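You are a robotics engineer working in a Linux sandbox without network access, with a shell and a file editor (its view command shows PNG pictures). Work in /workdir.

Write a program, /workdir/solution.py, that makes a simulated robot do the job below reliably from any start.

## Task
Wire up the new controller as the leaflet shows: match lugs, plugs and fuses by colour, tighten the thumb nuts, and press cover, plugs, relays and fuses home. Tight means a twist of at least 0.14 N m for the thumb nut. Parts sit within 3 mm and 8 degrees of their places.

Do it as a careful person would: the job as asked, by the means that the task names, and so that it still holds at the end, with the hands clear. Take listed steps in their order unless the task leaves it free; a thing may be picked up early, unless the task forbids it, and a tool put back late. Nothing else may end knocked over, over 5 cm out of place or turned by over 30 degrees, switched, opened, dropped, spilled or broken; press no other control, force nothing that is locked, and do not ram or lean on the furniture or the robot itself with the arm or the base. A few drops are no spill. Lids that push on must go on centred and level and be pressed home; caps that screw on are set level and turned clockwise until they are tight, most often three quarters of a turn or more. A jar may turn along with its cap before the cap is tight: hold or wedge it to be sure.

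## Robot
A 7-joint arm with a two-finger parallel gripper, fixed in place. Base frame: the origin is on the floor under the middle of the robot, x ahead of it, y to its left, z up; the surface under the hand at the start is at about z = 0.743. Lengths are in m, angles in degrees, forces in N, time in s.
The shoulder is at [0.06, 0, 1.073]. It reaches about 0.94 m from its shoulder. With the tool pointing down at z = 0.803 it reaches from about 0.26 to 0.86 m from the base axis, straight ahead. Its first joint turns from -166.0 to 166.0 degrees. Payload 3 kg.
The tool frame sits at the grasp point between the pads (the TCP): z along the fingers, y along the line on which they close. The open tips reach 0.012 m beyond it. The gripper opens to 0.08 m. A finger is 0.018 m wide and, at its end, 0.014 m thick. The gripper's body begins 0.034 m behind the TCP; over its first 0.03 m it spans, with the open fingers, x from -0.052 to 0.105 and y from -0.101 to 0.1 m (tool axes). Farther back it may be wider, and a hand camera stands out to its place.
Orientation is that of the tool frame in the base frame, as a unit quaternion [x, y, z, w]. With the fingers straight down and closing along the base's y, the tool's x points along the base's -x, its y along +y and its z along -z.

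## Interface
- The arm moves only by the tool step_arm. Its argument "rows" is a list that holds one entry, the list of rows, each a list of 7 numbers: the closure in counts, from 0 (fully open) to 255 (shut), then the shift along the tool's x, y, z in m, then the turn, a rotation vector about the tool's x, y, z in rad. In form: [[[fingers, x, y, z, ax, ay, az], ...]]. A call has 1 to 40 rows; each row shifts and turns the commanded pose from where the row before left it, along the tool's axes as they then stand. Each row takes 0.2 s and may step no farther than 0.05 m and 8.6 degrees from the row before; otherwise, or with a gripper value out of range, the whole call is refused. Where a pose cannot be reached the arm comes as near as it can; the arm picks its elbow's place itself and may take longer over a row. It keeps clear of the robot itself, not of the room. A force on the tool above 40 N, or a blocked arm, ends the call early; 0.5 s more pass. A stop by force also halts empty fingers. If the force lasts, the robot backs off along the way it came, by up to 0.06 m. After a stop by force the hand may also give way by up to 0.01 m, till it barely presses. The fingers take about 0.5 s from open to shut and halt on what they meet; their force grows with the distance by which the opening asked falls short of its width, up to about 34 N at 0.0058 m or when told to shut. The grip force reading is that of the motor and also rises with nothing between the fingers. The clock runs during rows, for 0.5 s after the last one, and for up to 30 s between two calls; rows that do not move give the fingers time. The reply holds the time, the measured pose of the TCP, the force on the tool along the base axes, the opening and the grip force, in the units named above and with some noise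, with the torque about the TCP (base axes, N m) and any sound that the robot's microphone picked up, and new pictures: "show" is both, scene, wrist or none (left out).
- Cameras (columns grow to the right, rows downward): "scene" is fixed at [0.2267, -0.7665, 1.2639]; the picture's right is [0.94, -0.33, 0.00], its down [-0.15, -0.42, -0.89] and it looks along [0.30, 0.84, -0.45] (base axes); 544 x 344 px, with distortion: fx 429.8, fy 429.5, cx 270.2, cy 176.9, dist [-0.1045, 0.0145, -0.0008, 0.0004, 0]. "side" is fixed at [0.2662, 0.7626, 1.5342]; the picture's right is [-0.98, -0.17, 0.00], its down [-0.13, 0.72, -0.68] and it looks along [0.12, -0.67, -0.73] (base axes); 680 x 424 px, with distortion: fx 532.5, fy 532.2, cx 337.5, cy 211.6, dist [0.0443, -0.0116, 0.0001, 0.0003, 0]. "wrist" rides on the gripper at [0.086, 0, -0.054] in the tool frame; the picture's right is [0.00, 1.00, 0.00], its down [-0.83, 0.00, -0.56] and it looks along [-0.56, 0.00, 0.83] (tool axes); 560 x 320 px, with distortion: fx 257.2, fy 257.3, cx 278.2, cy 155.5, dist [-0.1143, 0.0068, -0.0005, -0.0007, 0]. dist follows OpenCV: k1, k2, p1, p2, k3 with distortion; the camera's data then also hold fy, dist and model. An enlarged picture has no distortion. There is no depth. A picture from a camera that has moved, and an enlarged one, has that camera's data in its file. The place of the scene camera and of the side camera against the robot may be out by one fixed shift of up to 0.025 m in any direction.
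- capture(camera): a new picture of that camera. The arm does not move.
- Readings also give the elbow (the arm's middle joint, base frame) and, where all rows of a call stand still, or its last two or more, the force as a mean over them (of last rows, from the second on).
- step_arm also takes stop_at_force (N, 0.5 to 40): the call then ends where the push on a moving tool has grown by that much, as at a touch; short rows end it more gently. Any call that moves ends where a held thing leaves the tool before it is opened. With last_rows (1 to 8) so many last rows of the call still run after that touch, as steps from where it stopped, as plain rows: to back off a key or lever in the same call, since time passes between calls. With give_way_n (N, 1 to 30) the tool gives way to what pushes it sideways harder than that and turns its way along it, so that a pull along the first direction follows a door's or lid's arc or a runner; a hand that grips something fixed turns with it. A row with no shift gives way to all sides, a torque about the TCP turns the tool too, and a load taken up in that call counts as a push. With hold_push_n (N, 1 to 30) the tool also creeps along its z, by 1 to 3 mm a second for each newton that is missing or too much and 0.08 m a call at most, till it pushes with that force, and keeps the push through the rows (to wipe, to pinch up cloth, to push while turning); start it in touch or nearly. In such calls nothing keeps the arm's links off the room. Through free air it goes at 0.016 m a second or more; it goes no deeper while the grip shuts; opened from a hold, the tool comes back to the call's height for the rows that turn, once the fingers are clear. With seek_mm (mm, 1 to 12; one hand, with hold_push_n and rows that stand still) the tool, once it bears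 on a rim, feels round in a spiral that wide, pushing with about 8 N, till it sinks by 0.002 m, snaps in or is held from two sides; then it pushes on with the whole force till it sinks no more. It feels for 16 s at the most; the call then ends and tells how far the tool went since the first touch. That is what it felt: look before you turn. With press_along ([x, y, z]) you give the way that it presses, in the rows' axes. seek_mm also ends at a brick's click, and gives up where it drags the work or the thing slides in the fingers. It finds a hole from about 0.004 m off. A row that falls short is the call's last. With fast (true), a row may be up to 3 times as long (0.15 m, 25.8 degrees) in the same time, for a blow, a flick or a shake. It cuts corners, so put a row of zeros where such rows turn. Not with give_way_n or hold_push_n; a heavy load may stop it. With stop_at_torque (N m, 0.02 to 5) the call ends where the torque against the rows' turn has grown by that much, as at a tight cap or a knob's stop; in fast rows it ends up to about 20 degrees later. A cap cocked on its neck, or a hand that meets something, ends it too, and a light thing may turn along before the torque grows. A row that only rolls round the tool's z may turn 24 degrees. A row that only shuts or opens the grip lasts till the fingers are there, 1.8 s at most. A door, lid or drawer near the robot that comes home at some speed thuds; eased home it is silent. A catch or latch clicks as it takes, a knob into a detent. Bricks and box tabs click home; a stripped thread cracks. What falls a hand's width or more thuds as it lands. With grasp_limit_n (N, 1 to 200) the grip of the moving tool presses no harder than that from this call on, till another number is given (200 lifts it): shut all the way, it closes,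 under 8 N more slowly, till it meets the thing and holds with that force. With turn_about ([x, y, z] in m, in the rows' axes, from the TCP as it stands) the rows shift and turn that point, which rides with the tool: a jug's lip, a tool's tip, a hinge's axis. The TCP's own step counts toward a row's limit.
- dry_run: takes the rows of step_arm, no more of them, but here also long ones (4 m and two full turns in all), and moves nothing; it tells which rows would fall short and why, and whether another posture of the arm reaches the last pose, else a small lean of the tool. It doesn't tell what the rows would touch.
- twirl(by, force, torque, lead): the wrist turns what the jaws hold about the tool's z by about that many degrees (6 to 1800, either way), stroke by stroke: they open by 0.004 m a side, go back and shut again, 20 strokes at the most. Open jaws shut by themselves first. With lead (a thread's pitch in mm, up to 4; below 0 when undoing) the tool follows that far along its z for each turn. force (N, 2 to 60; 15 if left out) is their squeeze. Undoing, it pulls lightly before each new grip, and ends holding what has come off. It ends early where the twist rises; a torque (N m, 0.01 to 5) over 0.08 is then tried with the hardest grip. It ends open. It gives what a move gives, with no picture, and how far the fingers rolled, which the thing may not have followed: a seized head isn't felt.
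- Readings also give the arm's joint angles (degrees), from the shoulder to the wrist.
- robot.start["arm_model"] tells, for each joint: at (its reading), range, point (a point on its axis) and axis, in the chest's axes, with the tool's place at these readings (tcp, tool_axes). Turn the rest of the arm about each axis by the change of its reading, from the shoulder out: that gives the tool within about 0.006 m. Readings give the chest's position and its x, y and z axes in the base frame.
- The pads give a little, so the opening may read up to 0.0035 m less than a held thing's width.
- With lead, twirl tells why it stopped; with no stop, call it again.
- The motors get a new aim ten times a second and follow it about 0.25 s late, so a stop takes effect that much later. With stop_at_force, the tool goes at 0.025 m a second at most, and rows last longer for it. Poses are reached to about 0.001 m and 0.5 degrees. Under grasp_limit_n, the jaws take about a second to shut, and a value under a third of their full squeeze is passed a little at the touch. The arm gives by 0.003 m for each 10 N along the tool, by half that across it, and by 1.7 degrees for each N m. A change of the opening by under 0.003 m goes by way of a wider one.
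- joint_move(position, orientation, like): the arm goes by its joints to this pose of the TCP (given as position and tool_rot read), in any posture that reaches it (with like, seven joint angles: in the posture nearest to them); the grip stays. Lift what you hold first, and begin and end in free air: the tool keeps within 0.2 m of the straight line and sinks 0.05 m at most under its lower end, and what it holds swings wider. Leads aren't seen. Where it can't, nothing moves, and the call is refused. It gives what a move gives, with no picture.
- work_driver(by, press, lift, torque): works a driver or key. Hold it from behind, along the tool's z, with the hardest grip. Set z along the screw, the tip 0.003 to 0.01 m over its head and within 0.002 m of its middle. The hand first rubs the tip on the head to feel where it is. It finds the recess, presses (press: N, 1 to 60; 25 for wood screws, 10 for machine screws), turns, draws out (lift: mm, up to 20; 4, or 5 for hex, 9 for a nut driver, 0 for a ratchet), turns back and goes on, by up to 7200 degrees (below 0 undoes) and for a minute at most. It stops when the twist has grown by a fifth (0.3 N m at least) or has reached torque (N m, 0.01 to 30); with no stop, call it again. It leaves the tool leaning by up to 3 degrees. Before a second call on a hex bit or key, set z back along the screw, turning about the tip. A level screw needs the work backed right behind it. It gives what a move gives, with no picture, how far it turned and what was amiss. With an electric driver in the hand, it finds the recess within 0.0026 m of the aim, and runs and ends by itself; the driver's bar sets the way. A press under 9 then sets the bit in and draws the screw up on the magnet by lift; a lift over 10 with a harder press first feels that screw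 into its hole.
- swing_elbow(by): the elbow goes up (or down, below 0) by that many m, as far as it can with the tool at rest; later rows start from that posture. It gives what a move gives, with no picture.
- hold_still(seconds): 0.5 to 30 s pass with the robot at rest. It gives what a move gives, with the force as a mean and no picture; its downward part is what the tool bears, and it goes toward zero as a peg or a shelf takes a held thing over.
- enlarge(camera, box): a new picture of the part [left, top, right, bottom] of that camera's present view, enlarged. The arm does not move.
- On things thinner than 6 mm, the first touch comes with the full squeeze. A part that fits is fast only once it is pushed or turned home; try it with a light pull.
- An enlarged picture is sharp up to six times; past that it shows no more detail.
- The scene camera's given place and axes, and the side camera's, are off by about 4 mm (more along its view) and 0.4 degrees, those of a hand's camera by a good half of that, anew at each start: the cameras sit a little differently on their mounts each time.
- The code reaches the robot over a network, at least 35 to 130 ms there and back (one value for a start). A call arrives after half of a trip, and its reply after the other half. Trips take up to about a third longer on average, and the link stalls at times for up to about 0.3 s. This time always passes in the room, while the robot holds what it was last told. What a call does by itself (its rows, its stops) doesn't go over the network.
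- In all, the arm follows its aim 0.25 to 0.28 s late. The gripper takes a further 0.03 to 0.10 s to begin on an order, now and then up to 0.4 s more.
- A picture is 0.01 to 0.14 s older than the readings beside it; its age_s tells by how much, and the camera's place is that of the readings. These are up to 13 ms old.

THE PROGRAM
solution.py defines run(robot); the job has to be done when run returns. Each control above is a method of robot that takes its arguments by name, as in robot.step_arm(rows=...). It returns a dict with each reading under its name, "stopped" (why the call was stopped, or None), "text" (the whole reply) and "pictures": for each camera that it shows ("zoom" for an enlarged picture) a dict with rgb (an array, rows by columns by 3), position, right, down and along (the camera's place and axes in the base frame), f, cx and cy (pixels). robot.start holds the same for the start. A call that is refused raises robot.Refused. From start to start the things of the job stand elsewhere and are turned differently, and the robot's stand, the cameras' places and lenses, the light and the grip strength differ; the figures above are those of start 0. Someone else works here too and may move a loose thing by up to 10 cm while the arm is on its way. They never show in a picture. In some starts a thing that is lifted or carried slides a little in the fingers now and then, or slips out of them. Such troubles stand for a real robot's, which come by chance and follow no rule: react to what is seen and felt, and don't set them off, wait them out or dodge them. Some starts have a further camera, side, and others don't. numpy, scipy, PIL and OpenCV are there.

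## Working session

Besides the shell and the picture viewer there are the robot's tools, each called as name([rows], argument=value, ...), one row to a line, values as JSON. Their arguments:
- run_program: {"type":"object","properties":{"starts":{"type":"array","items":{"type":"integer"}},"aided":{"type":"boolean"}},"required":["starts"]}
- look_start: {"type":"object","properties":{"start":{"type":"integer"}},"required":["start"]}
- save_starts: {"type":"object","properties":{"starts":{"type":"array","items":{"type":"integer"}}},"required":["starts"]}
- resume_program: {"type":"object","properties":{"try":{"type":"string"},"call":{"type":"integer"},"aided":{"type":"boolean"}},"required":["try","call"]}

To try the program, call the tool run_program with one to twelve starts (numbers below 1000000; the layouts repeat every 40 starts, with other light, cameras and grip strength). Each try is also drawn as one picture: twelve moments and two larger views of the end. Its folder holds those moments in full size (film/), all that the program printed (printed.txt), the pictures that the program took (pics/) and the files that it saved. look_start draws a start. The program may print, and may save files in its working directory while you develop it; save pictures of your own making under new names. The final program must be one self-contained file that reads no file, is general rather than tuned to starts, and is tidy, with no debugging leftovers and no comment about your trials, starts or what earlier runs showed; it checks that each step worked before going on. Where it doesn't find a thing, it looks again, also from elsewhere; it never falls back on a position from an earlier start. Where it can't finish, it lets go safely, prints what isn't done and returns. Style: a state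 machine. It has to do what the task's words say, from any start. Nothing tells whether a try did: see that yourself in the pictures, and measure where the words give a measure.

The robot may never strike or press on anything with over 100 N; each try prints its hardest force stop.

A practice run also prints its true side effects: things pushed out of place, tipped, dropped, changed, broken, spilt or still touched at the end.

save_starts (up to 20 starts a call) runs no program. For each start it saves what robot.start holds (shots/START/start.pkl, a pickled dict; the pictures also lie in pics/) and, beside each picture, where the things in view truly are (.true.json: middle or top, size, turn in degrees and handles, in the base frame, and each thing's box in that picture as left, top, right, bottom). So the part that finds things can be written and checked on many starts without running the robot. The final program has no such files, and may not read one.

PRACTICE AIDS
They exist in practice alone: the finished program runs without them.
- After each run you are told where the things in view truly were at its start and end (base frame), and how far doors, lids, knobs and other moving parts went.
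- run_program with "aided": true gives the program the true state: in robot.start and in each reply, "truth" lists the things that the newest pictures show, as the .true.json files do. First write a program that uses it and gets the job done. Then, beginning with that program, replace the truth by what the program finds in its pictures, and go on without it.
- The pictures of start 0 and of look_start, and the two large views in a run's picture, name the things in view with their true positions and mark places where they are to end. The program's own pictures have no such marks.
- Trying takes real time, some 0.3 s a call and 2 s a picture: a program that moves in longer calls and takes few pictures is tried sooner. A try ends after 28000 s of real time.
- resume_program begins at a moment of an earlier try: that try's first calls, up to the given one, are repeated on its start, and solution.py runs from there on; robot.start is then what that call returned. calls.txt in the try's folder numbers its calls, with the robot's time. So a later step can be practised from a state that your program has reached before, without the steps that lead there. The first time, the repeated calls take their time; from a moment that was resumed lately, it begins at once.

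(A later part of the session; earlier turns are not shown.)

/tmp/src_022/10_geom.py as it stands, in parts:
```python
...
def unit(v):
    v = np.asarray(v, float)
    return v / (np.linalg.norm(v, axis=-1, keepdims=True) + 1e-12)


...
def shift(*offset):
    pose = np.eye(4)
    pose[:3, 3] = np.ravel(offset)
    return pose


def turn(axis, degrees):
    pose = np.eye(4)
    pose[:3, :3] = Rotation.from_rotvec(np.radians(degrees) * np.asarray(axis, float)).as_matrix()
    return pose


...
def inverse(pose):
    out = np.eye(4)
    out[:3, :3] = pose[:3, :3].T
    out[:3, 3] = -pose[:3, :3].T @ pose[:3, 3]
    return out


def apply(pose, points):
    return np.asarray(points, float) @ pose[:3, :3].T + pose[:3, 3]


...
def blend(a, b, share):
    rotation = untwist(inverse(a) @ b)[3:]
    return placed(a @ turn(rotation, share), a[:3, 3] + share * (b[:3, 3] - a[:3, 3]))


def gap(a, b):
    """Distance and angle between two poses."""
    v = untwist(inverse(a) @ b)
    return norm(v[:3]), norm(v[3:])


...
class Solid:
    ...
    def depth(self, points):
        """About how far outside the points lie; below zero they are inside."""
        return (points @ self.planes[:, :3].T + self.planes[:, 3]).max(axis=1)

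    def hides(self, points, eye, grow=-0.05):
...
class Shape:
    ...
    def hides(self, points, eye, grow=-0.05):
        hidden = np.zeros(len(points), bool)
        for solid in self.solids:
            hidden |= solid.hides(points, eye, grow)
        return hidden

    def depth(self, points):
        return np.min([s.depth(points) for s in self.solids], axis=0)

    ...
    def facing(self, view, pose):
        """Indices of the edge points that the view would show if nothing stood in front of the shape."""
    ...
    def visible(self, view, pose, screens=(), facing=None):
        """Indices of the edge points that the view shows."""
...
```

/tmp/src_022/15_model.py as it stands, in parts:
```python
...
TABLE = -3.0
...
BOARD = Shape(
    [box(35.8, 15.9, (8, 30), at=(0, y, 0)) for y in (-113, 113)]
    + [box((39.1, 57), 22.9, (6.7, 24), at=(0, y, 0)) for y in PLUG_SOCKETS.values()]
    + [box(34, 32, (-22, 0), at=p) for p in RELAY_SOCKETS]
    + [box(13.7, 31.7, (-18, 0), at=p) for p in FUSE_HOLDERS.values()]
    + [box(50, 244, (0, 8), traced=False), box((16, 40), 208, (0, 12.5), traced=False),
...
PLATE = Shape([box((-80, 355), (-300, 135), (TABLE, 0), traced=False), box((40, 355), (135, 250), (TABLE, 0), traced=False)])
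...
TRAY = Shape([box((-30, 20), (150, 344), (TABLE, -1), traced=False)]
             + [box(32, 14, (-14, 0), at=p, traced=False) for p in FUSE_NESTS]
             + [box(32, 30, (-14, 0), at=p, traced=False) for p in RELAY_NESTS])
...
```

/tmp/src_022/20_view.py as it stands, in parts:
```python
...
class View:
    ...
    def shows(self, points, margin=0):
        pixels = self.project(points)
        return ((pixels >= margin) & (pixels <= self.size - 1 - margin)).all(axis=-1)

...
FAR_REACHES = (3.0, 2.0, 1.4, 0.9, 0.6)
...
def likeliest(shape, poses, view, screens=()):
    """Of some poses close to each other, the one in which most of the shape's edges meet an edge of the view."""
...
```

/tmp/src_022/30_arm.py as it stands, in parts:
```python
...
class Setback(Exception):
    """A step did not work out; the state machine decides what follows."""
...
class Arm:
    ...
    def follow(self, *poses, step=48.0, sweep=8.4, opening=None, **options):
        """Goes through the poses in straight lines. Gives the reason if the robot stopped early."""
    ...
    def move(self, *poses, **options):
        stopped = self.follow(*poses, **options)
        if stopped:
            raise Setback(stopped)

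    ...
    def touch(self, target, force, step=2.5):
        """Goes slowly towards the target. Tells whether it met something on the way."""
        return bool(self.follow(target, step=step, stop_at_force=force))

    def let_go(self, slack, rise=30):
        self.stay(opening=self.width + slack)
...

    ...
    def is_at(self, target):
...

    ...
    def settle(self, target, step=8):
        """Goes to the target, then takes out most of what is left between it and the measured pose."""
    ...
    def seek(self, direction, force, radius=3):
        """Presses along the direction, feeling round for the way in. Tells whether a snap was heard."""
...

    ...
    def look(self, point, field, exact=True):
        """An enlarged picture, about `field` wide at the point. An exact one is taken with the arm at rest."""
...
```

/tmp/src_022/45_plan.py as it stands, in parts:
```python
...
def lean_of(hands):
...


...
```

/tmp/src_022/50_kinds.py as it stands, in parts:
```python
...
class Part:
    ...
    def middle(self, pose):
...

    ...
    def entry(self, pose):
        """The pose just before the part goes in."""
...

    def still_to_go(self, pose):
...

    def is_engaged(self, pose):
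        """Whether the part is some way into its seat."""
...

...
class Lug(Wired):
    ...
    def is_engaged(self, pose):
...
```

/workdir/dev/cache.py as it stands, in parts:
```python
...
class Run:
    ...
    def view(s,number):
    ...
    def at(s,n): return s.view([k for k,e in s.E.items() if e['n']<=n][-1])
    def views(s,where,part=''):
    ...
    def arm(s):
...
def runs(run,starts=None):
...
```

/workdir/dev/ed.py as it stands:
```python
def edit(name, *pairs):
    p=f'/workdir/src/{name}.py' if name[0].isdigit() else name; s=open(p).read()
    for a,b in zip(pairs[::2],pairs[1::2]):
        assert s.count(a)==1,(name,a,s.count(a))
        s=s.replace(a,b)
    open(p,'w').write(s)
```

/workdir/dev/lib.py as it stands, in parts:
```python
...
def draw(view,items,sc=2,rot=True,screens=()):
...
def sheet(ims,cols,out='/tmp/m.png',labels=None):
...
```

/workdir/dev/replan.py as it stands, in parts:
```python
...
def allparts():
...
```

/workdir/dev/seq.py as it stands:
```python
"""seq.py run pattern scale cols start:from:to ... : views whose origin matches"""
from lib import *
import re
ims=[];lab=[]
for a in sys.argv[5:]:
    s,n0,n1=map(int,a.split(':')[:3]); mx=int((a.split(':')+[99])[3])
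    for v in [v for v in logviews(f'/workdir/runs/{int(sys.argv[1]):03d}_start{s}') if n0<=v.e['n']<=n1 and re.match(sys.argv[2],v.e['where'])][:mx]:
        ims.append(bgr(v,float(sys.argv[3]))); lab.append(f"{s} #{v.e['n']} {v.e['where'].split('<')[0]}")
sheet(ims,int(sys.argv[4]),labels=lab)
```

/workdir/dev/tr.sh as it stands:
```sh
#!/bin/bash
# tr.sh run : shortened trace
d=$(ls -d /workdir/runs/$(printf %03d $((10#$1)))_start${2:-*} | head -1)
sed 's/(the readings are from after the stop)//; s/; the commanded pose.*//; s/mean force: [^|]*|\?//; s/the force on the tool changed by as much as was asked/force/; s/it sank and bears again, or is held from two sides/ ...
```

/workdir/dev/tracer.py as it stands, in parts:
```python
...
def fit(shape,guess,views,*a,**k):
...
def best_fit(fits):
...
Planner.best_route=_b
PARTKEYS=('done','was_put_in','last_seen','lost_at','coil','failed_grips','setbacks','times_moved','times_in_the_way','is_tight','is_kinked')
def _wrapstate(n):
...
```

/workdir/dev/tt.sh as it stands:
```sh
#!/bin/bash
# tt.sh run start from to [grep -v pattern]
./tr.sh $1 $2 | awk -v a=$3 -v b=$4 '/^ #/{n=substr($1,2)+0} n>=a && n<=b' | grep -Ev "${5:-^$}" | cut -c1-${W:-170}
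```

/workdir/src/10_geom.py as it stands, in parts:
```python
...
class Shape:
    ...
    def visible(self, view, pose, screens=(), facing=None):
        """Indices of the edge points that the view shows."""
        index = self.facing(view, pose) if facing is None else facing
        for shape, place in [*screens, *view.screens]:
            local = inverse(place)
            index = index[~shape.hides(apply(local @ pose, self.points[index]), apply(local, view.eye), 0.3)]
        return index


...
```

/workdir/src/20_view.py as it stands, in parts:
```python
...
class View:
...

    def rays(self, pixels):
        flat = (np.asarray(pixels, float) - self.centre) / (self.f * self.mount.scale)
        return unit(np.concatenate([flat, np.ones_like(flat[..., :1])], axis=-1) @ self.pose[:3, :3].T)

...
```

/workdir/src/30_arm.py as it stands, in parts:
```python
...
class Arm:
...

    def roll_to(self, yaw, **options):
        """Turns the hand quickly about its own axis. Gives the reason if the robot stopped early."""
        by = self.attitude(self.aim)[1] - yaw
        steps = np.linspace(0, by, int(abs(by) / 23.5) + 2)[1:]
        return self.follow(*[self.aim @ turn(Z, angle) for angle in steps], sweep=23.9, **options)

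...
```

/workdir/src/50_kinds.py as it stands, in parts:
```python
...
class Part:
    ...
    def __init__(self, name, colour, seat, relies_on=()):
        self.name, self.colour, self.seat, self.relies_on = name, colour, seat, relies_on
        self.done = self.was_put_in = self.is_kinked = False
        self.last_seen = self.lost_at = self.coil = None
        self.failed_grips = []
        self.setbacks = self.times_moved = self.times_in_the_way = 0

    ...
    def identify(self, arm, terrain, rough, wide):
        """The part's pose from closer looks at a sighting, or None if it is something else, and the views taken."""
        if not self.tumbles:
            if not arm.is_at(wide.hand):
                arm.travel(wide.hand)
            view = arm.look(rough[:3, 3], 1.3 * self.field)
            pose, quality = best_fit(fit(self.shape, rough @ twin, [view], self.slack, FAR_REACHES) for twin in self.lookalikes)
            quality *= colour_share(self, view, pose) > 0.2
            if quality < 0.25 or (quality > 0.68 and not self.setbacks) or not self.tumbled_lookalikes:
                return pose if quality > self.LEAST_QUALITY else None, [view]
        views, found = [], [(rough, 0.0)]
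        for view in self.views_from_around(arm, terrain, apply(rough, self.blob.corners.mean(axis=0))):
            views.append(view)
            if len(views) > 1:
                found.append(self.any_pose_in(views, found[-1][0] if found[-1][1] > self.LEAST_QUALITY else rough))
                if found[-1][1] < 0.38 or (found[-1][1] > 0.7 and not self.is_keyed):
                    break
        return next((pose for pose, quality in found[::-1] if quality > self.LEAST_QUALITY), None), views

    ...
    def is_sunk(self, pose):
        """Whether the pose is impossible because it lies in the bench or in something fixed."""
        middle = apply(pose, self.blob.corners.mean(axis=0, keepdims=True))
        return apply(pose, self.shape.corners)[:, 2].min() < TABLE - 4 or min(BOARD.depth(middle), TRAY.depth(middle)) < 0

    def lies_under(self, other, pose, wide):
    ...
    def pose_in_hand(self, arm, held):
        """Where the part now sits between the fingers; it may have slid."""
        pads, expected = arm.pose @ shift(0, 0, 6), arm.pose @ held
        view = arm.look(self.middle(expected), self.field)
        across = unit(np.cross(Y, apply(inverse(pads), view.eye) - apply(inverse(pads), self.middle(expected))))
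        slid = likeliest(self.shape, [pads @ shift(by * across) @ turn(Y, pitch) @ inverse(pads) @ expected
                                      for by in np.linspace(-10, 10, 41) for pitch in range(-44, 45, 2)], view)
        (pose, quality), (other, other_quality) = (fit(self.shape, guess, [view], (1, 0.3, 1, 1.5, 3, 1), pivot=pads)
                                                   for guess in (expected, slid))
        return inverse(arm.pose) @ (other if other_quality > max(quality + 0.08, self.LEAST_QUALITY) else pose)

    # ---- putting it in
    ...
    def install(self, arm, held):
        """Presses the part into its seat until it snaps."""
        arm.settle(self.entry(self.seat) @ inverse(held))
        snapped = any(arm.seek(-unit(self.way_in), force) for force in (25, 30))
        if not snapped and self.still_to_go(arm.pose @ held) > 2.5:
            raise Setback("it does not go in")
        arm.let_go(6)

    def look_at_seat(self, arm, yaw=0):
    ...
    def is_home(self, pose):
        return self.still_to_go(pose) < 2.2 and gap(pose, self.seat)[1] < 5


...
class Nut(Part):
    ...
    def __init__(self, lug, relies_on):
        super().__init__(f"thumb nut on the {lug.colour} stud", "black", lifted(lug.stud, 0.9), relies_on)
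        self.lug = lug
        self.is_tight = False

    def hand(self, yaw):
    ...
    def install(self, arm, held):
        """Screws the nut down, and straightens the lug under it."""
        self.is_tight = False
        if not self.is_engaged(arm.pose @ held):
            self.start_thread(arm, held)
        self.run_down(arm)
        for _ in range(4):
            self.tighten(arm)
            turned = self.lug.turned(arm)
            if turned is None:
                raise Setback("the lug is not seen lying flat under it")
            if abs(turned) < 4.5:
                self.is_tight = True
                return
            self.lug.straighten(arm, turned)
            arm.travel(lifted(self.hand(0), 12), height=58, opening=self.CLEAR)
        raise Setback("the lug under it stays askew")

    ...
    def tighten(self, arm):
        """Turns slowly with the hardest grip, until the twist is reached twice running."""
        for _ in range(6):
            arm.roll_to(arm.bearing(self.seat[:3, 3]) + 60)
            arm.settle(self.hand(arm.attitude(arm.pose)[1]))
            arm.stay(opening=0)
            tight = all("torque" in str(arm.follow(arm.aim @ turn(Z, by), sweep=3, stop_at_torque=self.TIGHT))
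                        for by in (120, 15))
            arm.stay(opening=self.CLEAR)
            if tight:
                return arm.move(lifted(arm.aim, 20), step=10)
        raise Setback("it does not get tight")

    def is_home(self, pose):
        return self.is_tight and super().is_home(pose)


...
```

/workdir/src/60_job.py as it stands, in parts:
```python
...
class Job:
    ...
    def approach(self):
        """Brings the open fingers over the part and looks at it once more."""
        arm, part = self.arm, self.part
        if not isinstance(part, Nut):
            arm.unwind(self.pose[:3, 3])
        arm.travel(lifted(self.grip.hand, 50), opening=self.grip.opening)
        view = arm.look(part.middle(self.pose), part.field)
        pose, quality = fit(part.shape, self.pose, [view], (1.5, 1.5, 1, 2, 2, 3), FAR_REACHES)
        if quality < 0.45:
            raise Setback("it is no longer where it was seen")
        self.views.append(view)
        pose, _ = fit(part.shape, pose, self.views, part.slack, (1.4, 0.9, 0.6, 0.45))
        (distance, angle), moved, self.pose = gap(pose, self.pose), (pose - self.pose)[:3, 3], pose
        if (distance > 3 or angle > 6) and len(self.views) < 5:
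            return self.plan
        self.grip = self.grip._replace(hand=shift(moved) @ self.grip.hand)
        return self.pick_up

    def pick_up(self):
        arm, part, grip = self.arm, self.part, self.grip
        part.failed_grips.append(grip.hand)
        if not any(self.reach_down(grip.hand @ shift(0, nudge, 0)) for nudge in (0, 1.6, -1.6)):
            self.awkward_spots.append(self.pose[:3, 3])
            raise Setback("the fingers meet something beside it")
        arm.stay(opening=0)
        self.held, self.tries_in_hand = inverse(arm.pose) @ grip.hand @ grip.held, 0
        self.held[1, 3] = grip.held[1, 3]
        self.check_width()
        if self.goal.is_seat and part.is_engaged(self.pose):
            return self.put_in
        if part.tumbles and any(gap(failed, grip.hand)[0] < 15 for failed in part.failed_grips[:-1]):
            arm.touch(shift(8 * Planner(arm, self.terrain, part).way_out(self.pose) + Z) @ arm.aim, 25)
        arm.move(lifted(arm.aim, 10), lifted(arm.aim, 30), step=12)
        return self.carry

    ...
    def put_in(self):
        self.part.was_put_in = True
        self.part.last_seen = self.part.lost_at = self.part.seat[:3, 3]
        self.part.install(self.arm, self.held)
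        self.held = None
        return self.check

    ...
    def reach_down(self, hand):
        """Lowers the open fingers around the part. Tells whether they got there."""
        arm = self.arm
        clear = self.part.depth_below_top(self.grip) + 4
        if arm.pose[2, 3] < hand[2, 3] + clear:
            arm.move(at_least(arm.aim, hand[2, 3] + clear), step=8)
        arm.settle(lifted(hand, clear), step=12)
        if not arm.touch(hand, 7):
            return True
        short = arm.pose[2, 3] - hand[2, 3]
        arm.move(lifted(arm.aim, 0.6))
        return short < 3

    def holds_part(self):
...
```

```bash
cd /workdir/dev && cat > /tmp/e1.py <<'EOF'
from ed import edit
edit('20_view','''    def rays(self, pixels):''','''    def sees(self, points, screens=()):
        """Which of the points lie in the picture with nothing known in front of them."""
        seen = self.shows(points, 3)
        for shape, place in [*screens, *self.screens]:
            local = inverse(place)
            seen[seen] = ~shape.hides(apply(local, points[seen]), apply(local, self.eye), 0.3)
        return seen

    def rays(self, pixels):''')
edit('10_geom','''        for shape, place in [*screens, *view.screens]:
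            local = inverse(place)
            index = index[~shape.hides(apply(local @ pose, self.points[index]), apply(local, view.eye), 0.3)]
        return index
''','''        return index[view.sees(apply(pose, self.points[index]), screens)]
''')
edit('30_arm','''    def roll_to(self''','''    def is_held_back(self, direction):
        """Pulls lightly along the direction. Tells whether what the fingers hold resists, and then slackens."""
        begin = self.pose
        for _ in range(8):
            self.follow(shift(0.8 * direction) @ self.aim)
            if (self.pose - begin)[:3, 3] @ direction > 2:
                break
            if self.force @ direction < -4:
                self.move(blend(self.aim, begin, 0.8))
                return True
        return False

    def roll_to(self''')
edit('50_kinds',
'self.done = self.was_put_in = self.is_kinked = False','self.done = self.was_put_in = self.is_fast = self.is_kinked = False',
'self.setbacks = self.times_moved =','self.setbacks = self.misses = self.times_moved =',
'''        return next((pose for pose, quality in found[::-1] if quality > self.LEAST_QUALITY), None), views''',
'''        pose, quality = found[-1] if found[-1][1] > self.LEAST_QUALITY or best_fit(found)[1] < 0.62 else best_fit(found)
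        return pose if quality > self.LEAST_QUALITY else None, views''',
'''        return apply(pose, self.shape.corners)[:, 2].min() < TABLE - 4 or min(BOARD.depth(middle), TRAY.depth(middle)) < 0''',
'''        floor = 0 if PLATE.depth(middle * (1, 1, 0)) < 0.01 and PLATE.depth(apply(pose, self.shape.corners) * (1, 1, 0)).max() < 0.01 else TABLE
        return apply(pose, self.blob.corners)[:, 2].min() < floor - 2.7 or min(BOARD.depth(middle), TRAY.depth(middle)) < 0''',
'''        across = unit(np.cross(Y, apply(inverse(pads), view.eye) - apply(inverse(pads), self.middle(expected))))
        slid = likeliest(self.shape, [pads @ shift(by * across) @ turn(Y, pitch) @ inverse(pads) @ expected
                                      for by in np.linspace(-10, 10, 41) for pitch in range(-44, 45, 2)], view)
        (pose, quality), (other, other_quality) = (fit(self.shape, guess, [view], (1, 0.3, 1, 1.5, 3, 1), pivot=pads)
                                                   for guess in (expected, slid))
        return inverse(arm.pose) @ (other if other_quality > max(quality + 0.08, self.LEAST_QUALITY) else pose)
''','''
        def fitted(guess):
            return fit(self.shape, guess, [view], (1, 0.3, 1, 1.5, 3, 1), pivot=pads)

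        def slid(way):
            return likeliest(self.shape, [pads @ shift(by * way) @ turn(Y, pitch) @ inverse(pads) @ expected
                                          for by in np.linspace(-14, 14, 49) for pitch in range(-44, 45, 2)], view)

        pose, quality = fitted(expected)
        across = unit(np.cross(Y, apply(inverse(pads), view.eye) - apply(inverse(pads), self.middle(expected))))
        other, other_quality = best_fit(fitted(fitted(slid(apply(turn(Y, angle), across)))[0]) for angle in (0, 36, 72, 108, 144))
        return inverse(arm.pose) @ (other if other_quality > max(quality + 0.1, 0.55) else pose)
''',
'''        """Presses the part into its seat until it snaps."""
        arm.settle(self.entry(self.seat) @ inverse(held))
        snapped = any(arm.seek(-unit(self.way_in), force) for force in (25, 30))
        if not snapped and self.still_to_go(arm.pose @ held) > 2.5:
            raise Setback("it does not go in")
        arm.let_go(6)
''','''        """Presses the part into its seat until it holds against a light pull."""
        for force in (25, 30):
            if not self.is_engaged(arm.pose @ held):
                arm.settle(self.entry(self.seat) @ inverse(held))
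            snapped = arm.seek(-unit(self.way_in), force)
            self.is_fast = (snapped or self.still_to_go(arm.pose @ held) < 2.5) and arm.is_held_back(unit(self.way_in))
            if self.is_fast:
                return arm.let_go(6)
        raise Setback("it does not go in")
''',
'''        return self.still_to_go(pose) < 2.2 and gap(pose, self.seat)[1] < 5''','''        return self.is_fast and self.still_to_go(pose) < 2.2 and gap(pose, self.seat)[1] < 5''',
'''        self.lug = lug
        self.is_tight = False
''','''        self.lug = lug
''',
'''        self.is_tight = False
        if not self.is_engaged''','''        if not self.is_engaged''',
'self.is_tight = True','self.is_fast = True',
'''        raise Setback("it does not get tight")

    def is_home(self, pose):
        return self.is_tight and super().is_home(pose)
''','''        raise Setback("it does not get tight")
''')
edit('60_job',
'''        if self.goal.is_seat and part.is_engaged(self.pose):
            return self.put_in
''','''        if self.goal.is_seat and part.is_engaged(self.pose):
            self.held = min((self.held @ twin for twin in part.symmetries), key=lambda held: gap(arm.pose @ held, part.seat)[1])
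            return self.put_in
''',
'''        self.part.was_put_in = True
        self.part.last_seen =''','''        self.part.was_put_in, self.part.is_fast = True, False
        self.part.last_seen =''',
'''        if not arm.touch(hand, 7):
            return True
''','''        if not arm.touch(hand, 7):
            return arm.is_at(hand)
''',
'''        return short < 3
''','''        return short < 3 and arm.is_at(hand)
''',
'''        view = arm.look(part.middle(self.pose), part.field)
        pose, quality = fit(part.shape, self.pose, [view], (1.5''','''        view = arm.look(part.middle(self.pose), part.field)
        if view.sees(apply(self.pose, part.blob.points[part.blob.points[:, 2] > -99])).mean() < 0.5:
            return self.pick_up
        pose, quality = fit(part.shape, self.pose, [view], (1.5''')
EOF
python /tmp/e1.py 2>&1 | tail -3 || true; PYTHONPATH=. python /tmp/e1.py; sed -i "s/'is_tight'/'is_fast','misses'/" tracer.py; cat cache.py lib.py | head -90
```

```text
  File "/tmp/e1.py", line 1, in <module>
    from ed import edit
ModuleNotFoundError: No module named 'ed'
"""samples(run, where-prefix, part-substring): small cached lists of (start, state entry, view)"""
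from replan import *
def mkview(e,m):
    G=e['given']
    v=View(dict(rgb=cv2.imdecode(np.frombuffer(e['png'],np.uint8),1)[:,:,::-1],f=e['f'],cx=e['centre'][0],cy=e['centre'][1],position=G[:3,3]/1000,right=G[:3,0],along=G[:3,2]),m,fingers_at(m.to_work@inverse(e['mount']['to_work'])@e['pose'],e['width']))
    v.e=e; v.hand=e['pose']; return v
class Run:
    def __init__(s,run,start):
        s.d=f'/workdir/runs/{int(run):03d}_start{start}'; s.start=start; s.L=readlog(s.d); s.m=Mount(); s.m.__dict__.update([e for e in s.L if 'mount' in e][-1]['mount'])
        s.E={e['number']:e for e in s.L if e['kind']=='view'}
        st=None
        for e in s.L:
            if e['kind']=='state': st=e
            e['st']=st
    def view(s,number):
        e=s.E[number]; v=mkview(e,s.m); P=allparts()
        if e['st']: v.screens+=scenery([P[k] for k in e['st']['done'] if k!=e['st']['part']])
        return v
    def at(s,n): return s.view([k for k,e in s.E.items() if e['n']<=n][-1])
    def views(s,where,part=''):
        for k,e in s.E.items():
            nx=s.E.get(k+1)
            if nx and nx['n']==e['n']+2 and nx['where']==e['where'] and np.allclose(nx['point'],e['point']) and gap(nx['pose'],e['pose'])[1]<2: continue
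            if e['where'].startswith(where) and e['st'] and part in (e['st']['part'] or ''): yield s.view(k)
    def states(s,name,part=''): return [e for e in s.L if e['kind']=='state' and e['state']==name and part in (e['part'] or '')]
    def arm(s):
        r=FakeRobot(); r.start=dict(s.L[0]['start']); r.start['pictures']['wrist']['rgb']=np.zeros(s.L[0]['shape'],np.uint8)
        a=Arm(r); a.mount=s.m; return a
def runs(run,starts=None):
    for d in sorted(glob.glob(f'/workdir/runs/{int(run):03d}_start*')):
        s=int(d.split('start')[1])
        if not starts or s in starts: yield Run(run,s)
import glob,json,sys,os
for f in sorted(glob.glob('/workdir/src/*.py')):
    exec(compile(open(f).read(),f,'exec'))
def load(f,mount,screens=()):
    j=json.load(open(f[:-3]+'json')); j['rgb']=cv2.imread(f)[:,:,::-1]
    v=View(j,mount,screens); v.name=f; return v
def draw(view,items,sc=2,rot=True,screens=()):
    im=cv2.resize(np.clip(view.rgb[:,:,::-1],0,255).astype(np.uint8),None,fx=sc,fy=sc,interpolation=cv2.INTER_CUBIC)
    for k,(shape,pose) in enumerate(items):
        i=shape.visible(view,pose,screens)
        for p in view.project(apply(pose,shape.points[i])):
            q=(p+0.5)*sc-0.5
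            cv2.circle(im,(int(q[0]*16),int(q[1]*16)),14,[(0,255,0),(255,255,0),(255,0,255)][k%3],-1,cv2.LINE_AA,4)
    return im[::-1,::-1].copy() if rot else im
def sheet(ims,cols,out='/tmp/m.png',labels=None):
    h=max(i.shape[0] for i in ims);w=max(i.shape[1] for i in ims)
    M=np.zeros(((len(ims)+cols-1)//cols*h,cols*w,3),np.uint8)
    for k,i in enumerate(ims):
        if i.ndim==2: i=cv2.cvtColor(i,cv2.COLOR_GRAY2BGR)
        i=np.ascontiguousarray(i)
        if labels:
            cv2.putText(i,str(labels[k]),(2,13),0,0.45,(0,0,0),3);cv2.putText(i,str(labels[k]),(2,13),0,0.45,(0,255,255),1)
        M[k//cols*h:k//cols*h+i.shape[0],k%cols*w:k%cols*w+i.shape[1]]=i
    cv2.imwrite(out,M)
import pickle
np.set_printoptions(suppress=True,precision=2,linewidth=170)
def rundir(n): return sorted(glob.glob(f'/workdir/runs/{int(n):03d}_*'))[0]
def readlog(d):
    if not isinstance(d,str) or d.isdigit(): d=rundir(d)
    L=[]
    with open(d+'/log.pkl','rb') as f:
        while True:
            try: L.append(pickle.load(f))
            except Exception: break
    return L
def logviews(d,last=True):
    L=readlog(d); m=Mount(); m.__dict__.update([e for e in L if 'mount' in e][-1]['mount']); out=[]
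    for e in L:
        if e['kind']=='view':
            G=e['given']
            v=View(dict(rgb=cv2.imdecode(np.frombuffer(e['png'],np.uint8),1)[:,:,::-1],f=e['f'],cx=e['centre'][0],cy=e['centre'][1],position=G[:3,3]/1000,right=G[:3,0],along=G[:3,2]),m,fingers_at(m.to_work@inverse(e['mount']['to_work'])@e['pose'],e['width']))
            v.e=e; out.append(v)
    return out
def bgr(v,sc=1,rot=True):
    im=v.rgb[:,:,::-1].astype(np.uint8)
    if sc!=1: im=cv2.resize(im,None,fx=sc,fy=sc,interpolation=cv2.INTER_AREA if sc<1 else cv2.INTER_CUBIC)
    return im[::-1,::-1].copy() if rot else im.copy()
def crop(v,items,point,mm=(70,45),width=480,screens=()):
    sc=width/(mm[0]*v.pixels_per_mm(point)); im=draw(v,items,sc,rot=False,screens=screens)
    return cv2.getRectSubPix(im,(width,int(width*mm[1]/mm[0])),tuple(map(float,v.project(np.array(point,float))*sc)))[::-1,::-1].copy()
```

```bash
cd /workdir/dev && cat > /tmp/e2.py <<'EOF'
from ed import edit
edit('50_kinds','''        middle = apply(pose, self.blob.corners.mean(axis=0, keepdims=True))
        floor = 0 if PLATE.depth(middle * (1, 1, 0)) < 0.01 and PLATE.depth(apply(pose, self.shape.corners) * (1, 1, 0)).max() < 0.01 else TABLE
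        return apply(pose, self.blob.corners)[:, 2].min() < floor - 2.7 or min(BOARD.depth(middle), TRAY.depth(middle)) < 0''',
'''        corners, middle = apply(pose, self.shape.corners), apply(pose, self.blob.corners.mean(axis=0, keepdims=True))
        floor = 0 if PLATE.depth(corners * (1, 1, 0) - Z).max() < 0 else TABLE
        return corners[:, 2].min() < floor - 3 or min(BOARD.depth(middle), TRAY.depth(middle)) < 0''')
edit('60_job','part.blob.points[part.blob.points[:, 2] > -99]','part.blob.points')
EOF
PYTHONPATH=. python /tmp/e2.py; cat > t_app.py <<'EOF'
from cache import *
for run in sys.argv[1:]:
  for R in runs(run):
    for v in R.views('approach'):
        st=v.e['st']; part=allparts()[st['part']]; p=st['partpose']
        s=v.sees(apply(p,part.blob.points)).mean(); f=part.shape.facing(v,p); vis=len(part.shape.visible(v,p))
        q=fit(part.shape,p,[v],(1.5,1.5,1,2,2,3),FAR_REACHES)[1]
        if s<0.7 or q<0.52: print(run,R.start,v.e['n'],part.name[:12],f'sees {s:.2f} facing {len(f)} vis {vis} q {q:.2f} lean {lean_of(v.hand):.0f}')
EOF
python t_app.py 21 22
```

```text
21 41 362 thumb nut on sees 1.00 facing 110 vis 110 q 0.00 lean 0
21 44 605 relay 1 sees 0.67 facing 193 vis 163 q 0.76 lean 1
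21 45 430 thumb nut on sees 1.00 facing 112 vis 112 q 0.06 lean 2
21 46 220 thumb nut on sees 1.00 facing 112 vis 112 q 0.00 lean 1
21 46 965 relay 1 sees 0.67 facing 193 vis 162 q 0.74 lean 2
21 46 990 relay 2 sees 0.67 facing 193 vis 163 q 0.82 lean 1
21 48 644 relay 1 sees 0.67 facing 186 vis 161 q 0.95 lean 1
21 49 155 yellow lug sees 0.97 facing 216 vis 201 q 0.49 lean 16
21 51 709 relay 1 sees 0.68 facing 195 vis 162 q 0.80 lean 2
21 51 733 relay 1 sees 0.67 facing 195 vis 163 q 0.84 lean 1
21 52 128 thumb nut on sees 1.00 facing 111 vis 111 q 0.00 lean 0
21 52 714 relay 1 sees 0.67 facing 186 vis 162 q 0.92 lean 1
21 52 740 relay 2 sees 0.67 facing 193 vis 163 q 0.84 lean 1
22 101 139 relay 1 sees 0.67 facing 193 vis 163 q 0.81 lean 2
22 101 166 relay 2 sees 0.67 facing 193 vis 162 q 0.74 lean 1
22 101 189 green fuse sees 0.55 facing 126 vis 83 q 0.99 lean 1
22 101 211 orange fuse sees 0.68 facing 147 vis 131 q 0.85 lean 0
22 105 141 relay 1 sees 0.67 facing 193 vis 162 q 0.76 lean 2
22 105 166 relay 2 sees 0.67 facing 193 vis 163 q 0.74 lean 1
22 105 188 green fuse sees 0.12 facing 208 vis 45 q 0.43 lean 9
22 105 200 green fuse sees 0.00 facing 210 vis 30 q 0.26 lean 3
22 105 212 green fuse sees 0.00 facing 208 vis 0 q 0.00 lean 3
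22 105 224 green fuse sees 0.00 facing 210 vis 22 q 0.19 lean 2
22 105 238 green fuse sees 0.00 facing 212 vis 54 q 0.39 lean 7
22 110 203 relay 1 sees 0.67 facing 193 vis 162 q 0.70 lean 0
22 110 258 green fuse sees 0.12 facing 261 vis 76 q 0.45 lean 2
22 110 270 green fuse sees 0.14 facing 261 vis 85 q 0.49 lean 2
22 110 318 orange fuse sees 0.68 facing 150 vis 124 q 0.96 lean 0
22 114 159 relay 1 sees 0.67 facing 193 vis 163 q 0.77 lean 1
22 84 143 relay 1 sees 0.67 facing 193 vis 163 q 0.81 lean 1
22 86 143 relay 1 sees 0.67 facing 195 vis 162 q 0.90 lean 2
22 86 169 relay 2 sees 0.67 facing 193 vis 161 q 0.84 lean 1
22 87 257 relay 1 sees 0.67 facing 193 vis 162 q 0.75 lean 2
22 89 131 relay 1 sees 0.67 facing 193 vis 162 q 0.70 lean 1
22 93 149 relay 1 sees 0.67 facing 193 vis 163 q 0.79 lean 1
22 93 173 relay 2 sees 0.67 facing 193 vis 163 q 0.70 lean 1
22 93 195 green fuse sees 0.14 facing 245 vis 42 q 0.33 lean 2
22 93 205 green fuse sees 0.14 facing 245 vis 47 q 0.32 lean 2
22 93 217 green fuse sees 0.14 facing 245 vis 47 q 0.30 lean 2
22 93 229 green fuse sees 0.14 facing 245 vis 41 q 0.25 lean 2
22 93 241 green fuse sees 0.14 facing 245 vis 42 q 0.24 lean 2
22 93 257 orange fuse sees 0.68 facing 147 vis 131 q 0.88 lean 0
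22 96 142 relay 1 sees 0.67 facing 193 vis 163 q 0.81 lean 1
22 97 175 relay 2 sees 1.00 facing 186 vis 186 q 0.20 lean 40
```

```bash
cd /workdir/dev && cat > /tmp/v.py <<'EOF'
from cache import *
R=Run(22,97); v=R.at(175); st=v.e['st']; part=allparts()[st['part']]
print(v.centre,v.f,v.size, apply(inverse(v.hand),st['partpose'][:3,3]))
sheet([draw(v,[(part.shape,st['partpose'])],1)],1)
EOF
PYTHONPATH=. python /tmp/v.py
```

```text
Traceback (most recent call last):
  File "/tmp/v.py", line 1, in <module>
    from cache import *
  File "/workdir/dev/cache.py", line 2, in <module>
    from replan import *
  File "/workdir/dev/replan.py", line 2, in <module>
    from lib import *
  File "/workdir/dev/lib.py", line 3, in <module>
    exec(compile(open(f).read(),f,'exec'))
    ~~~~^^^^^^^^^^^^^^^^^^^^^^^^^^^^^^^^^^
  File "/workdir/src/00_head.py", line 11, in <module>
    import cv2
ModuleNotFoundError: No module named 'cv2'
```

View /tmp/m.png

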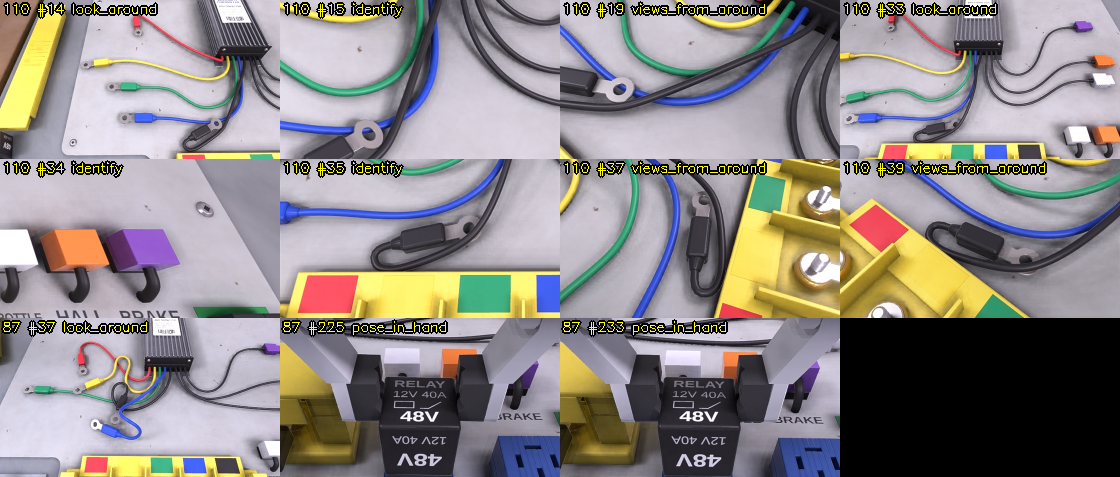

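```bash
cd /workdir/dev && cp /tmp/v.py _v.py && python _v.py
```

```text
[278.7 261. ] 635.1 [560 318] [38.5   0.07 49.88]
```

View /tmp/m.png

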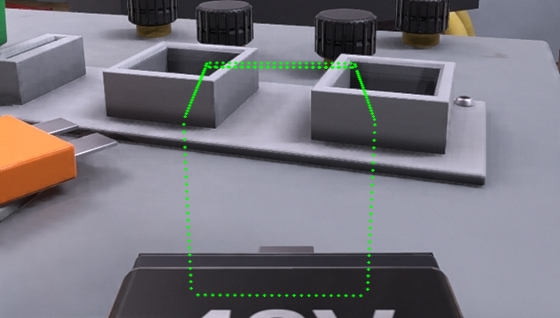

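```bash
cd /workdir/dev && W=190 ./tt.sh 22 86 176 300 '^ fit|view' | head -120
```

```text
 #176 t334 settle<install p[-40.5 -213.9 57.8] y0 l2 d[0.4 0.7 1. ] F[-0.1 -0.9 -0.2] w28.5/32 
 #177 t335 settle<install p[-40. -214.6 58.1] y0 l2 d[0.8 0. 1.3] F[0.6 0.5 0.6] w28.5/32 
 #178 t336 settle<install p[-40.6 -215.7 57.1] y-0 l2 d[0.2 -1. 0.3] F[0.6 0.4 -0.5] w28.5/32 
 #179 t341 seek<install p[-42.2 -215.2 43.8] y-0 l2 d[0. 0. 0.] F[-0.4 -0. 1.3] w28.5/32 went: [-0.0013, -0.0009, -0.0098] | heard: snap | stop 8: sank
 #180 t342 let_go<install p[-42.3 -215.3 43.8] y-0 l2 d[-0.1 -0.1 0. ] F[-0.1 0.3 0.1] w34.8/0 
 #181 t344 let_go<install p[-42.6 -214.7 74.1] y-0 l2 d[-0.4 0.5 0.3] F[0.8 -0.9 0.4] w34.8/0 
== check relay 2 (after call 181, cpu 28)
 #182 t345 travel<look_at_seat p[-33.4 -214.8 115.2] y0 l10 d[0.5 0.2 0. ] F[-0.1 0.2 0.3] w34.8/0 
== search green fuse (after call 183, cpu 29)
 #184 t349 travel<look_around p[-64.9 190.7 235.3] y0 l3 d[0.5 0.6 -0.9] F[-0.4 -0.6 0.1] w34.8/0 
== plan green fuse (after call 189, cpu 32)
 route cost 16.4 w29/38 y175 l-14 m43 -> [128. 220. 4.] y60 l-15 m46 coil None
== approach green fuse (after call 189, cpu 34)
 #190 t363 travel<unwind p[58.1 158.9 224.9] y12 l0 d[0.5 0.1 -0.9] F[0.4 0.5 0. ] w34.8/0 
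 #191 t367 unwind<approach p[57.9 159. 226. ] y12 l0 d[0. 0. 0.] F[-0.5 -0.6 -0.6] w34.8/0 
 #192 t372 travel<approach p[-34.6 190.6 65.3] y175 l14 d[0.4 -1.8 -1. ] F[0.5 -0.4 -0.4] w37.2/0 
== pick_up green fuse (after call 193, cpu 34)
 #194 t374 settle<reach_down p[-35.4 192. 31.1] y175 l14 d[-0.3 -0.1 -0.4] F[0.3 0. 0. ] w37.2/0 
 #195 t376 touch<reach_down p[-34.9 191.7 16.5] y175 l14 d[0.2 -0.5 -0.2] F[0.5 0.5 -0.2] w37.2/0 
 #196 t377 pick_up p[-34.9 192.4 16.5] y175 l14 d[0.2 0.2 -0.2] F[0.1 2.1 0.5] w28.9/32 
 #197 t378 pick_up p[-35.1 191.8 54. ] y175 l13 d[0. 0. 0.] F[-0.2 -0.4 1.3] w0.1/25 stop 3: the held thing left the tool
green fuse: stop 3: the held thing left the tool
== recover green fuse (after call 197, cpu 34)
 #198 t380 let_go<let_go_safely p[-34.7 191.8 53.9] y175 l13 d[0.4 0. -0.1] F[-0.6 -0. -0.1] w7.8/0 
 #199 t381 let_go<let_go_safely p[-35.4 192.9 84.3] y175 l13 d[-0.3 1.1 0.3] F[-0.4 -0.4 0.1] w7.8/0 
== search green fuse (after call 199, cpu 34)
 #200 t387 travel<look_around p[-99.9 192. 235.7] y-0 l3 d[0.7 0.2 -0.5] F[-0.5 0.5 -0.1] w7.8/0 
== plan green fuse (after call 205, cpu 38)
 route cost 16.2 w29/38 y-3 l20 m57 -> [120. 281. 1.] y-60 l5 m45 coil None
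== approach green fuse (after call 205, cpu 40)
 #206 t401 travel<unwind p[58.4 159.4 226. ] y11 l0 d[0.7 1.2 0.2] F[-0.5 -0.1 -0.4] w7.8/0 
 #207 t406 unwind<approach p[57.9 158. 225.6] y12 l0 d[0. 0. 0.] F[-0.1 0.4 -0.7] w7.8/0 
 #208 t407 travel<approach p[-33.8 192.1 68.2] y-3 l21 d[0.8 0.6 -1.4] F[-0.1 0.2 0.1] w38.1/0 
== pick_up green fuse (after call 209, cpu 40)
 #210 t409 settle<reach_down p[-36.6 191.4 36.8] y-3 l21 d[-2. -0.2 -0.6] F[-0.5 0.6 -0.2] w38.1/0 
 #211 t410 settle<reach_down p[-34.2 191.8 38. ] y-3 l21 d[0.4 0.2 0.5] F[0.7 -0.7 -0.2] w38.1/0 
 #212 t412 touch<reach_down p[-33.4 192. 20.5] y-3 l21 d[1.3 0.3 0.6] F[-0.3 -0.4 0.5] w38.1/0 
 #213 t413 pick_up p[-33.5 191.5 20.4] y-3 l20 d[1.1 -0.1 0.5] F[-1.5 -1.1 2.7] w28.7/32 
 #214 t415 touch<pick_up p[-34. 191.6 20.6] y-3 l20 d[0. 0. 0.] F[1. 0.1 -0.4] w28.7/32 stop 4: force
 #215 t416 pick_up p[-34.5 192.4 51.9] y-3 l20 d[0. 0. 0.] F[0.5 0.6 0.6] w0.2/25 stop 3: the held thing left the tool
green fuse: stop 3: the held thing left the tool
== recover green fuse (after call 215, cpu 40)
 #216 t417 let_go<let_go_safely p[-34.5 192.4 51.8] y-3 l20 d[0. -0. -0.1] F[0.2 0.8 -0.1] w8.0/0 
 #217 t419 let_go<let_go_safely p[-35.1 192. 80.3] y-3 l20 d[-0.6 -0.4 -1.6] F[0.8 0. -0.3] w8.0/0 
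== search green fuse (after call 217, cpu 40)
 #218 t421 travel<look_around p[-99.6 191.9 236.6] y-0 l3 d[0.3 -0.5 0.4] F[0.3 0.4 1.1] w8.0/0 
== plan green fuse (after call 223, cpu 43)
 route cost 4.0 w29/38 y-1 l-13 m24 -> seat y-0 l35 m56 coil None
== approach green fuse (after call 223, cpu 43)
 #224 t432 travel<unwind p[57.7 158.1 226.6] y12 l0 d[-0.1 0.1 0.8] F[-0.4 0.4 0.2] w8.0/0 
 #225 t437 unwind<approach p[57.7 158.1 225.3] y12 l0 d[0. 0. 0.] F[-0.4 0.1 -0.2] w8.0/0 
 #226 t439 travel<approach p[-32. 193.4 75.2] y-1 l13 d[2.2 1.8 0.8] F[-0.6 0.1 0.1] w38.2/0 
== pick_up green fuse (after call 227, cpu 44)
 #228 t440 settle<reach_down p[-33.9 193.3 46.7] y-1 l13 d[0.5 1.7 0.5] F[0.1 -0.2 -0.4] w38.2/0 
 #229 t441 settle<reach_down p[-34.3 192. 47.2] y-1 l13 d[0.2 0.5 0.9] F[-0.4 -0.1 -0.5] w38.2/0 
 #230 t442 settle<reach_down p[-34.2 192. 46. ] y-1 l13 d[0.2 0.4 -0.2] F[0.7 0.1 0.1] w38.2/0 
 #231 t444 touch<reach_down p[-33.9 191.6 25.2] y-1 l13 d[0.6 0. -0.2] F[-0.1 -0.8 0.9] w38.2/0 
 #232 t445 pick_up p[-34. 191.6 25.2] y-1 l13 d[0.4 0. -0.2] F[0.2 -0.4 -0.4] w28.8/32 
 #233 t447 touch<pick_up p[-34.6 191.6 25.1] y-1 l13 d[7.9 0. -1.3] F[22.5 -0.3 -5. ] w28.8/32 
 #234 t448 pick_up p[-36.3 191.7 28.2] y-1 l13 d[0. 0. 0.] F[5.2 0.6 -2.5] w28.8/32 stop 3: the force on the tool passed its limit at 40 N 
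green fuse: stop 3: the force on the tool passed its limit at 40 N 
== recover green fuse (after call 234, cpu 44)
 #235 t449 touch<let_go_safely p[-36.3 191.7 28.2] y-1 l13 d[0. 0. 0.] F[0.9 0.5 1. ] w28.8/33 stop 2: force
 #236 t450 let_go<let_go_safely p[-37.4 192.3 28.2] y-1 l13 d[-1.1 0.6 0. ] F[0.3 -0.7 -1.3] w36.8/0 
 #237 t451 let_go<let_go_safely p[-37.3 192.3 58.2] y-1 l13 d[-0.9 0.7 -0. ] F[0.3 -0.7 0.3] w36.8/0 
== search green fuse (after call 237, cpu 44)
 #238 t453 travel<look_around p[-102.2 191.1 236. ] y-0 l3 d[-0.4 -0.5 -0.2] F[-0.3 0.8 1.2] w36.8/0 
== plan green fuse (after call 243, cpu 47)
 route cost 5.1 w29/38 y179 l-1 m43 -> seat y180 l-45 m9 coil None
== approach green fuse (after call 243, cpu 47)
 #244 t465 travel<unwind p[56.7 158.2 226.7] y12 l0 d[-1. 0. 0.9] F[-0.7 0.1 0.4] w36.8/0 
 #245 t469 unwind<approach p[57.5 158.2 225.7] y12 l0 d[0. 0. 0.] F[0.3 0.1 -0.2] w36.8/0 
 #246 t475 travel<approach p[-35.3 191.2 73.8] y179 l1 d[-1.2 -0.3 0.2] F[-0.9 -0.6 -0.5] w37.9/0 
 #248 t476 look<approach p[-35.3 191.2 73.9] y179 l1 d[-1.2 -0.3 0.3] F[-0.6 -0.5 -0.5] w37.9/0 
 #250 t476 look<approach p[-35.3 191.2 73.9] y179 l1 d[-1.2 -0.3 0.3] F[-0.4 0.8 -1. ] w37.9/0 
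== pick_up green fuse (after call 251, cpu 47)
 #252 t478 settle<reach_down p[-35.2 191.5 45.9] y179 l1 d[-1.4 -0. -0. ] F[-0.6 -0.4 -0.4] w37.9/0 
 #253 t479 settle<reach_down p[-33.9 191.7 45.8] y179 l1 d[-0.1 0.2 -0.1] F[0.6 -0.2 0.2] w37.9/0 
 #254 t482 touch<reach_down p[-33.4 191.2 24.1] y179 l1 d[0.3 -0.4 0.8] F[-0. 0.8 -0.4] w37.9/0 
 #255 t482 pick_up p[-33.6 191.6 24.3] y179 l2 d[0.2 0. 1. ] F[-0.2 -0.2 0.6] w28.7/32 
 #256 t484 touch<pick_up p[-34.2 191.6 23.9] y179 l1 d[7.6 -0. -0.5] F[22.4 0.8 -3. ] w28.7/32 
 #257 t485 pick_up p[-36.1 191.6 28.2] y179 l1 d[0. 0. 0.] F[-0.6 2.4 -0.8] w28.7/32 stop 3: the force on the tool passed its limit at 40 N 
green fuse: stop 3: the force on the tool passed its limit at 40 N 
== recover green fuse (after call 257, cpu 47)
 #258 t486 touch<let_go_safely p[-36.2 191.3 28.6] y178 l1 d[0. 0. 0.] F[-0.1 -0. 0.8] w28.7/32 stop 1: force
 #259 t487 let_go<let_go_safely p[-36.2 191.3 28.5] y178 l1 d[0. -0. -0.1] F[0.4 0.1 -0.3] w36.8/0 
 #260 t488 let_go<let_go_safely p[-37.1 190.9 58.6] y179 l1 d[-0.9 -0.3 -0. ] F[-0.2 0.1 0. ] w36.8/0 
== search green fuse (after call 260, cpu 47)
 #261 t494 travel<look_around p[-101.5 190.4 236.3] y-0 l3 d[0.1 -1.2 0.1] F[0.4 0.7 0.8] w36.8/0 
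== plan green fuse (after call 266, cpu 51)
 route cost 14.7 w29/38 y180 l11 m24 -> [134. 220. 4.] y60 l-0 m59 coil None
== approach green fuse (after call 266, cpu 53)
 #267 t509 travel<unwind p[57.9 160.2 225.3] y12 l0 d[0.4 0.9 -0.5] F[-0.3 -0.1 -0.3] w36.8/0 
 #268 t513 unwind<approach p[57.4 159.3 225.9] y12 l0 d[0. 0. 0.] F[-0.3 0.7 -0.3] w36.8/0 
 #269 t519 travel<approach p[-34.7 191.8 61.9] y180 l11 d[0.8 0.4 0.1] F[0.2 0.6 -0.7] w37.8/0 
 #271 t520 look<approach p[-34.7 191.9 62.1] y180 l11 d[0.7 0.4 0.3] F[0.6 -1.1 -0.3] w37.8/0 
 #273 t521 look<approach p[-34.7 191.8 62.1] y180 l11 d[0.8 0.4 0.3] F[-0.1 0.4 0.1] w37.8/0 
== pick_up green fuse (after call 274, cpu 53)
 #275 t522 settle<reach_down p[-33.9 193. 29.4] y180 l10 d[1.4 1.5 1.4] F[-0.6 -0.4 0.5] w37.8/0 
 #276 t523 settle<reach_down p[-34.1 193. 29.4] y180 l10 d[1.3 1.6 1.4] F[1.1 0.1 -1. ] w37.8/0 out of reach, approached as far as the arm can: row 1 (row 1: joint 3, 7 at its end (1 is at t
 #277 t524 settle<reach_down p[-34.5 192. 29.4] y180 l10 d[0.8 0.6 1.3] F[0.4 -0.6 0. ] w37.8/0 
 #278 t525 touch<reach_down p[-34.9 192.7 25.9] y180 l10 d[0.5 1.2 14.1] F[0.3 0.6 0. ] w37.8/0 out of reach, approached as far as the arm can: row 3 (row 3: joint 3, 7 at its end (1 is at t
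 #279 t526 pick_up p[-35. 192.6 25.9] y180 l10 d[0.4 1.1 14.1] F[-0.3 -0.4 -0.7] w0.0/25 
green fuse: the fingers do not hold it as planned
== recover green fuse (after call 279, cpu 53)
 #280 t528 let_go<let_go_safely p[-35. 192.6 25.9] y180 l10 d[0.4 1.1 14.1] F[0.8 -0.4 -0.6] w8.1/0 
 #281 t529 let_go<let_go_safely p[-34.9 192.9 55.1] y180 l10 d[0.6 1.4 13.3] F[0.1 -0.5 0.5] w8.1/0 
SKIPPED green fuse
== search orange fuse (after call 281, cpu 53)
 #282 t535 travel<look_around p[-61.8 193.9 250.5] y-0 l2 d[3.6 3.9 14.3] F[0.1 0.7 0. ] w8.1/0 
 #283 t536 travel<look_around p[-65.1 191. 235.8] y0 l3 d[0.3 1. -0.4] F[-0.1 -0.4 0.2] w8.1/0 
== plan orange fuse (after call 288, cpu 56)
 route cost 7.8 w29/38 y168 l-32 m42 -> seat y-0 l50 m51 coil None
== approach orange fuse (after call 288, cpu 56)
 #289 t549 travel<unwind p[55.9 164.1 224.7] y12 l0 d[-0.6 0.1 -1.1] F[-0.6 0.1 -0.5] w8.1/0 
 #290 t552 unwind<approach p[56.5 164.1 225.6] y12 l0 d[0. 0. 0.] F[0.3 0.1 -0.8] w8.1/0 
 #291 t557 travel<approach p[40.7 210.2 63.8] y168 l33 d[-0.1 -0.8 -1.6] F[0.7 -0.4 0.3] w37.9/0 
 #293 t558 look<approach p[40.6 210.1 63.9] y168 l33 d[-0.2 -0.9 -1.5] F[-1.2 0.1 0.7] w37.9/0 
 #295 t559 look<approach p[40.6 210.1 63.8] y168 l33 d[-0.2 -0.9 -1.6] F[-0.1 -1.3 0.1] w37.9/0 
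== pick_up orange fuse (after call 296, cpu 56)
```

```bash
cd /workdir/dev && cat t_hand.py; python seq.py 22 'views_from|approach' 0.6 3 86:176:260:9
```

```text
"""t_hand.py run start:call ... : in-hand fits"""
from cache import *
ims=[];lab=[]
for a in sys.argv[2:]:
    s,n=map(int,a.split(':')); R=Run(sys.argv[1],s); v=R.at(n); st=v.e['st']; part=allparts()[st['part']]
    if v.e['where'].startswith('pose_in_hand'):
        class A: pose=v.hand; look=staticmethod(lambda *a:v)
        held=part.pose_in_hand(A,st['held']); print(a,np.round(untwist(held@inverse(st['held'])),1))
        ims.append(crop(v,[(part.shape,v.hand@st['held']),(part.shape,v.hand@held)],part.middle(v.hand@held),(70,60),300))
    else: ims.append(crop(v,[],v.e['point'],(90,77),300))
    lab.append(a+v.e['where'][:12])
for i in ims: i[:]=(255*(i/255.)**0.7).astype(np.uint8)
sheet(ims,4,labels=lab)
```

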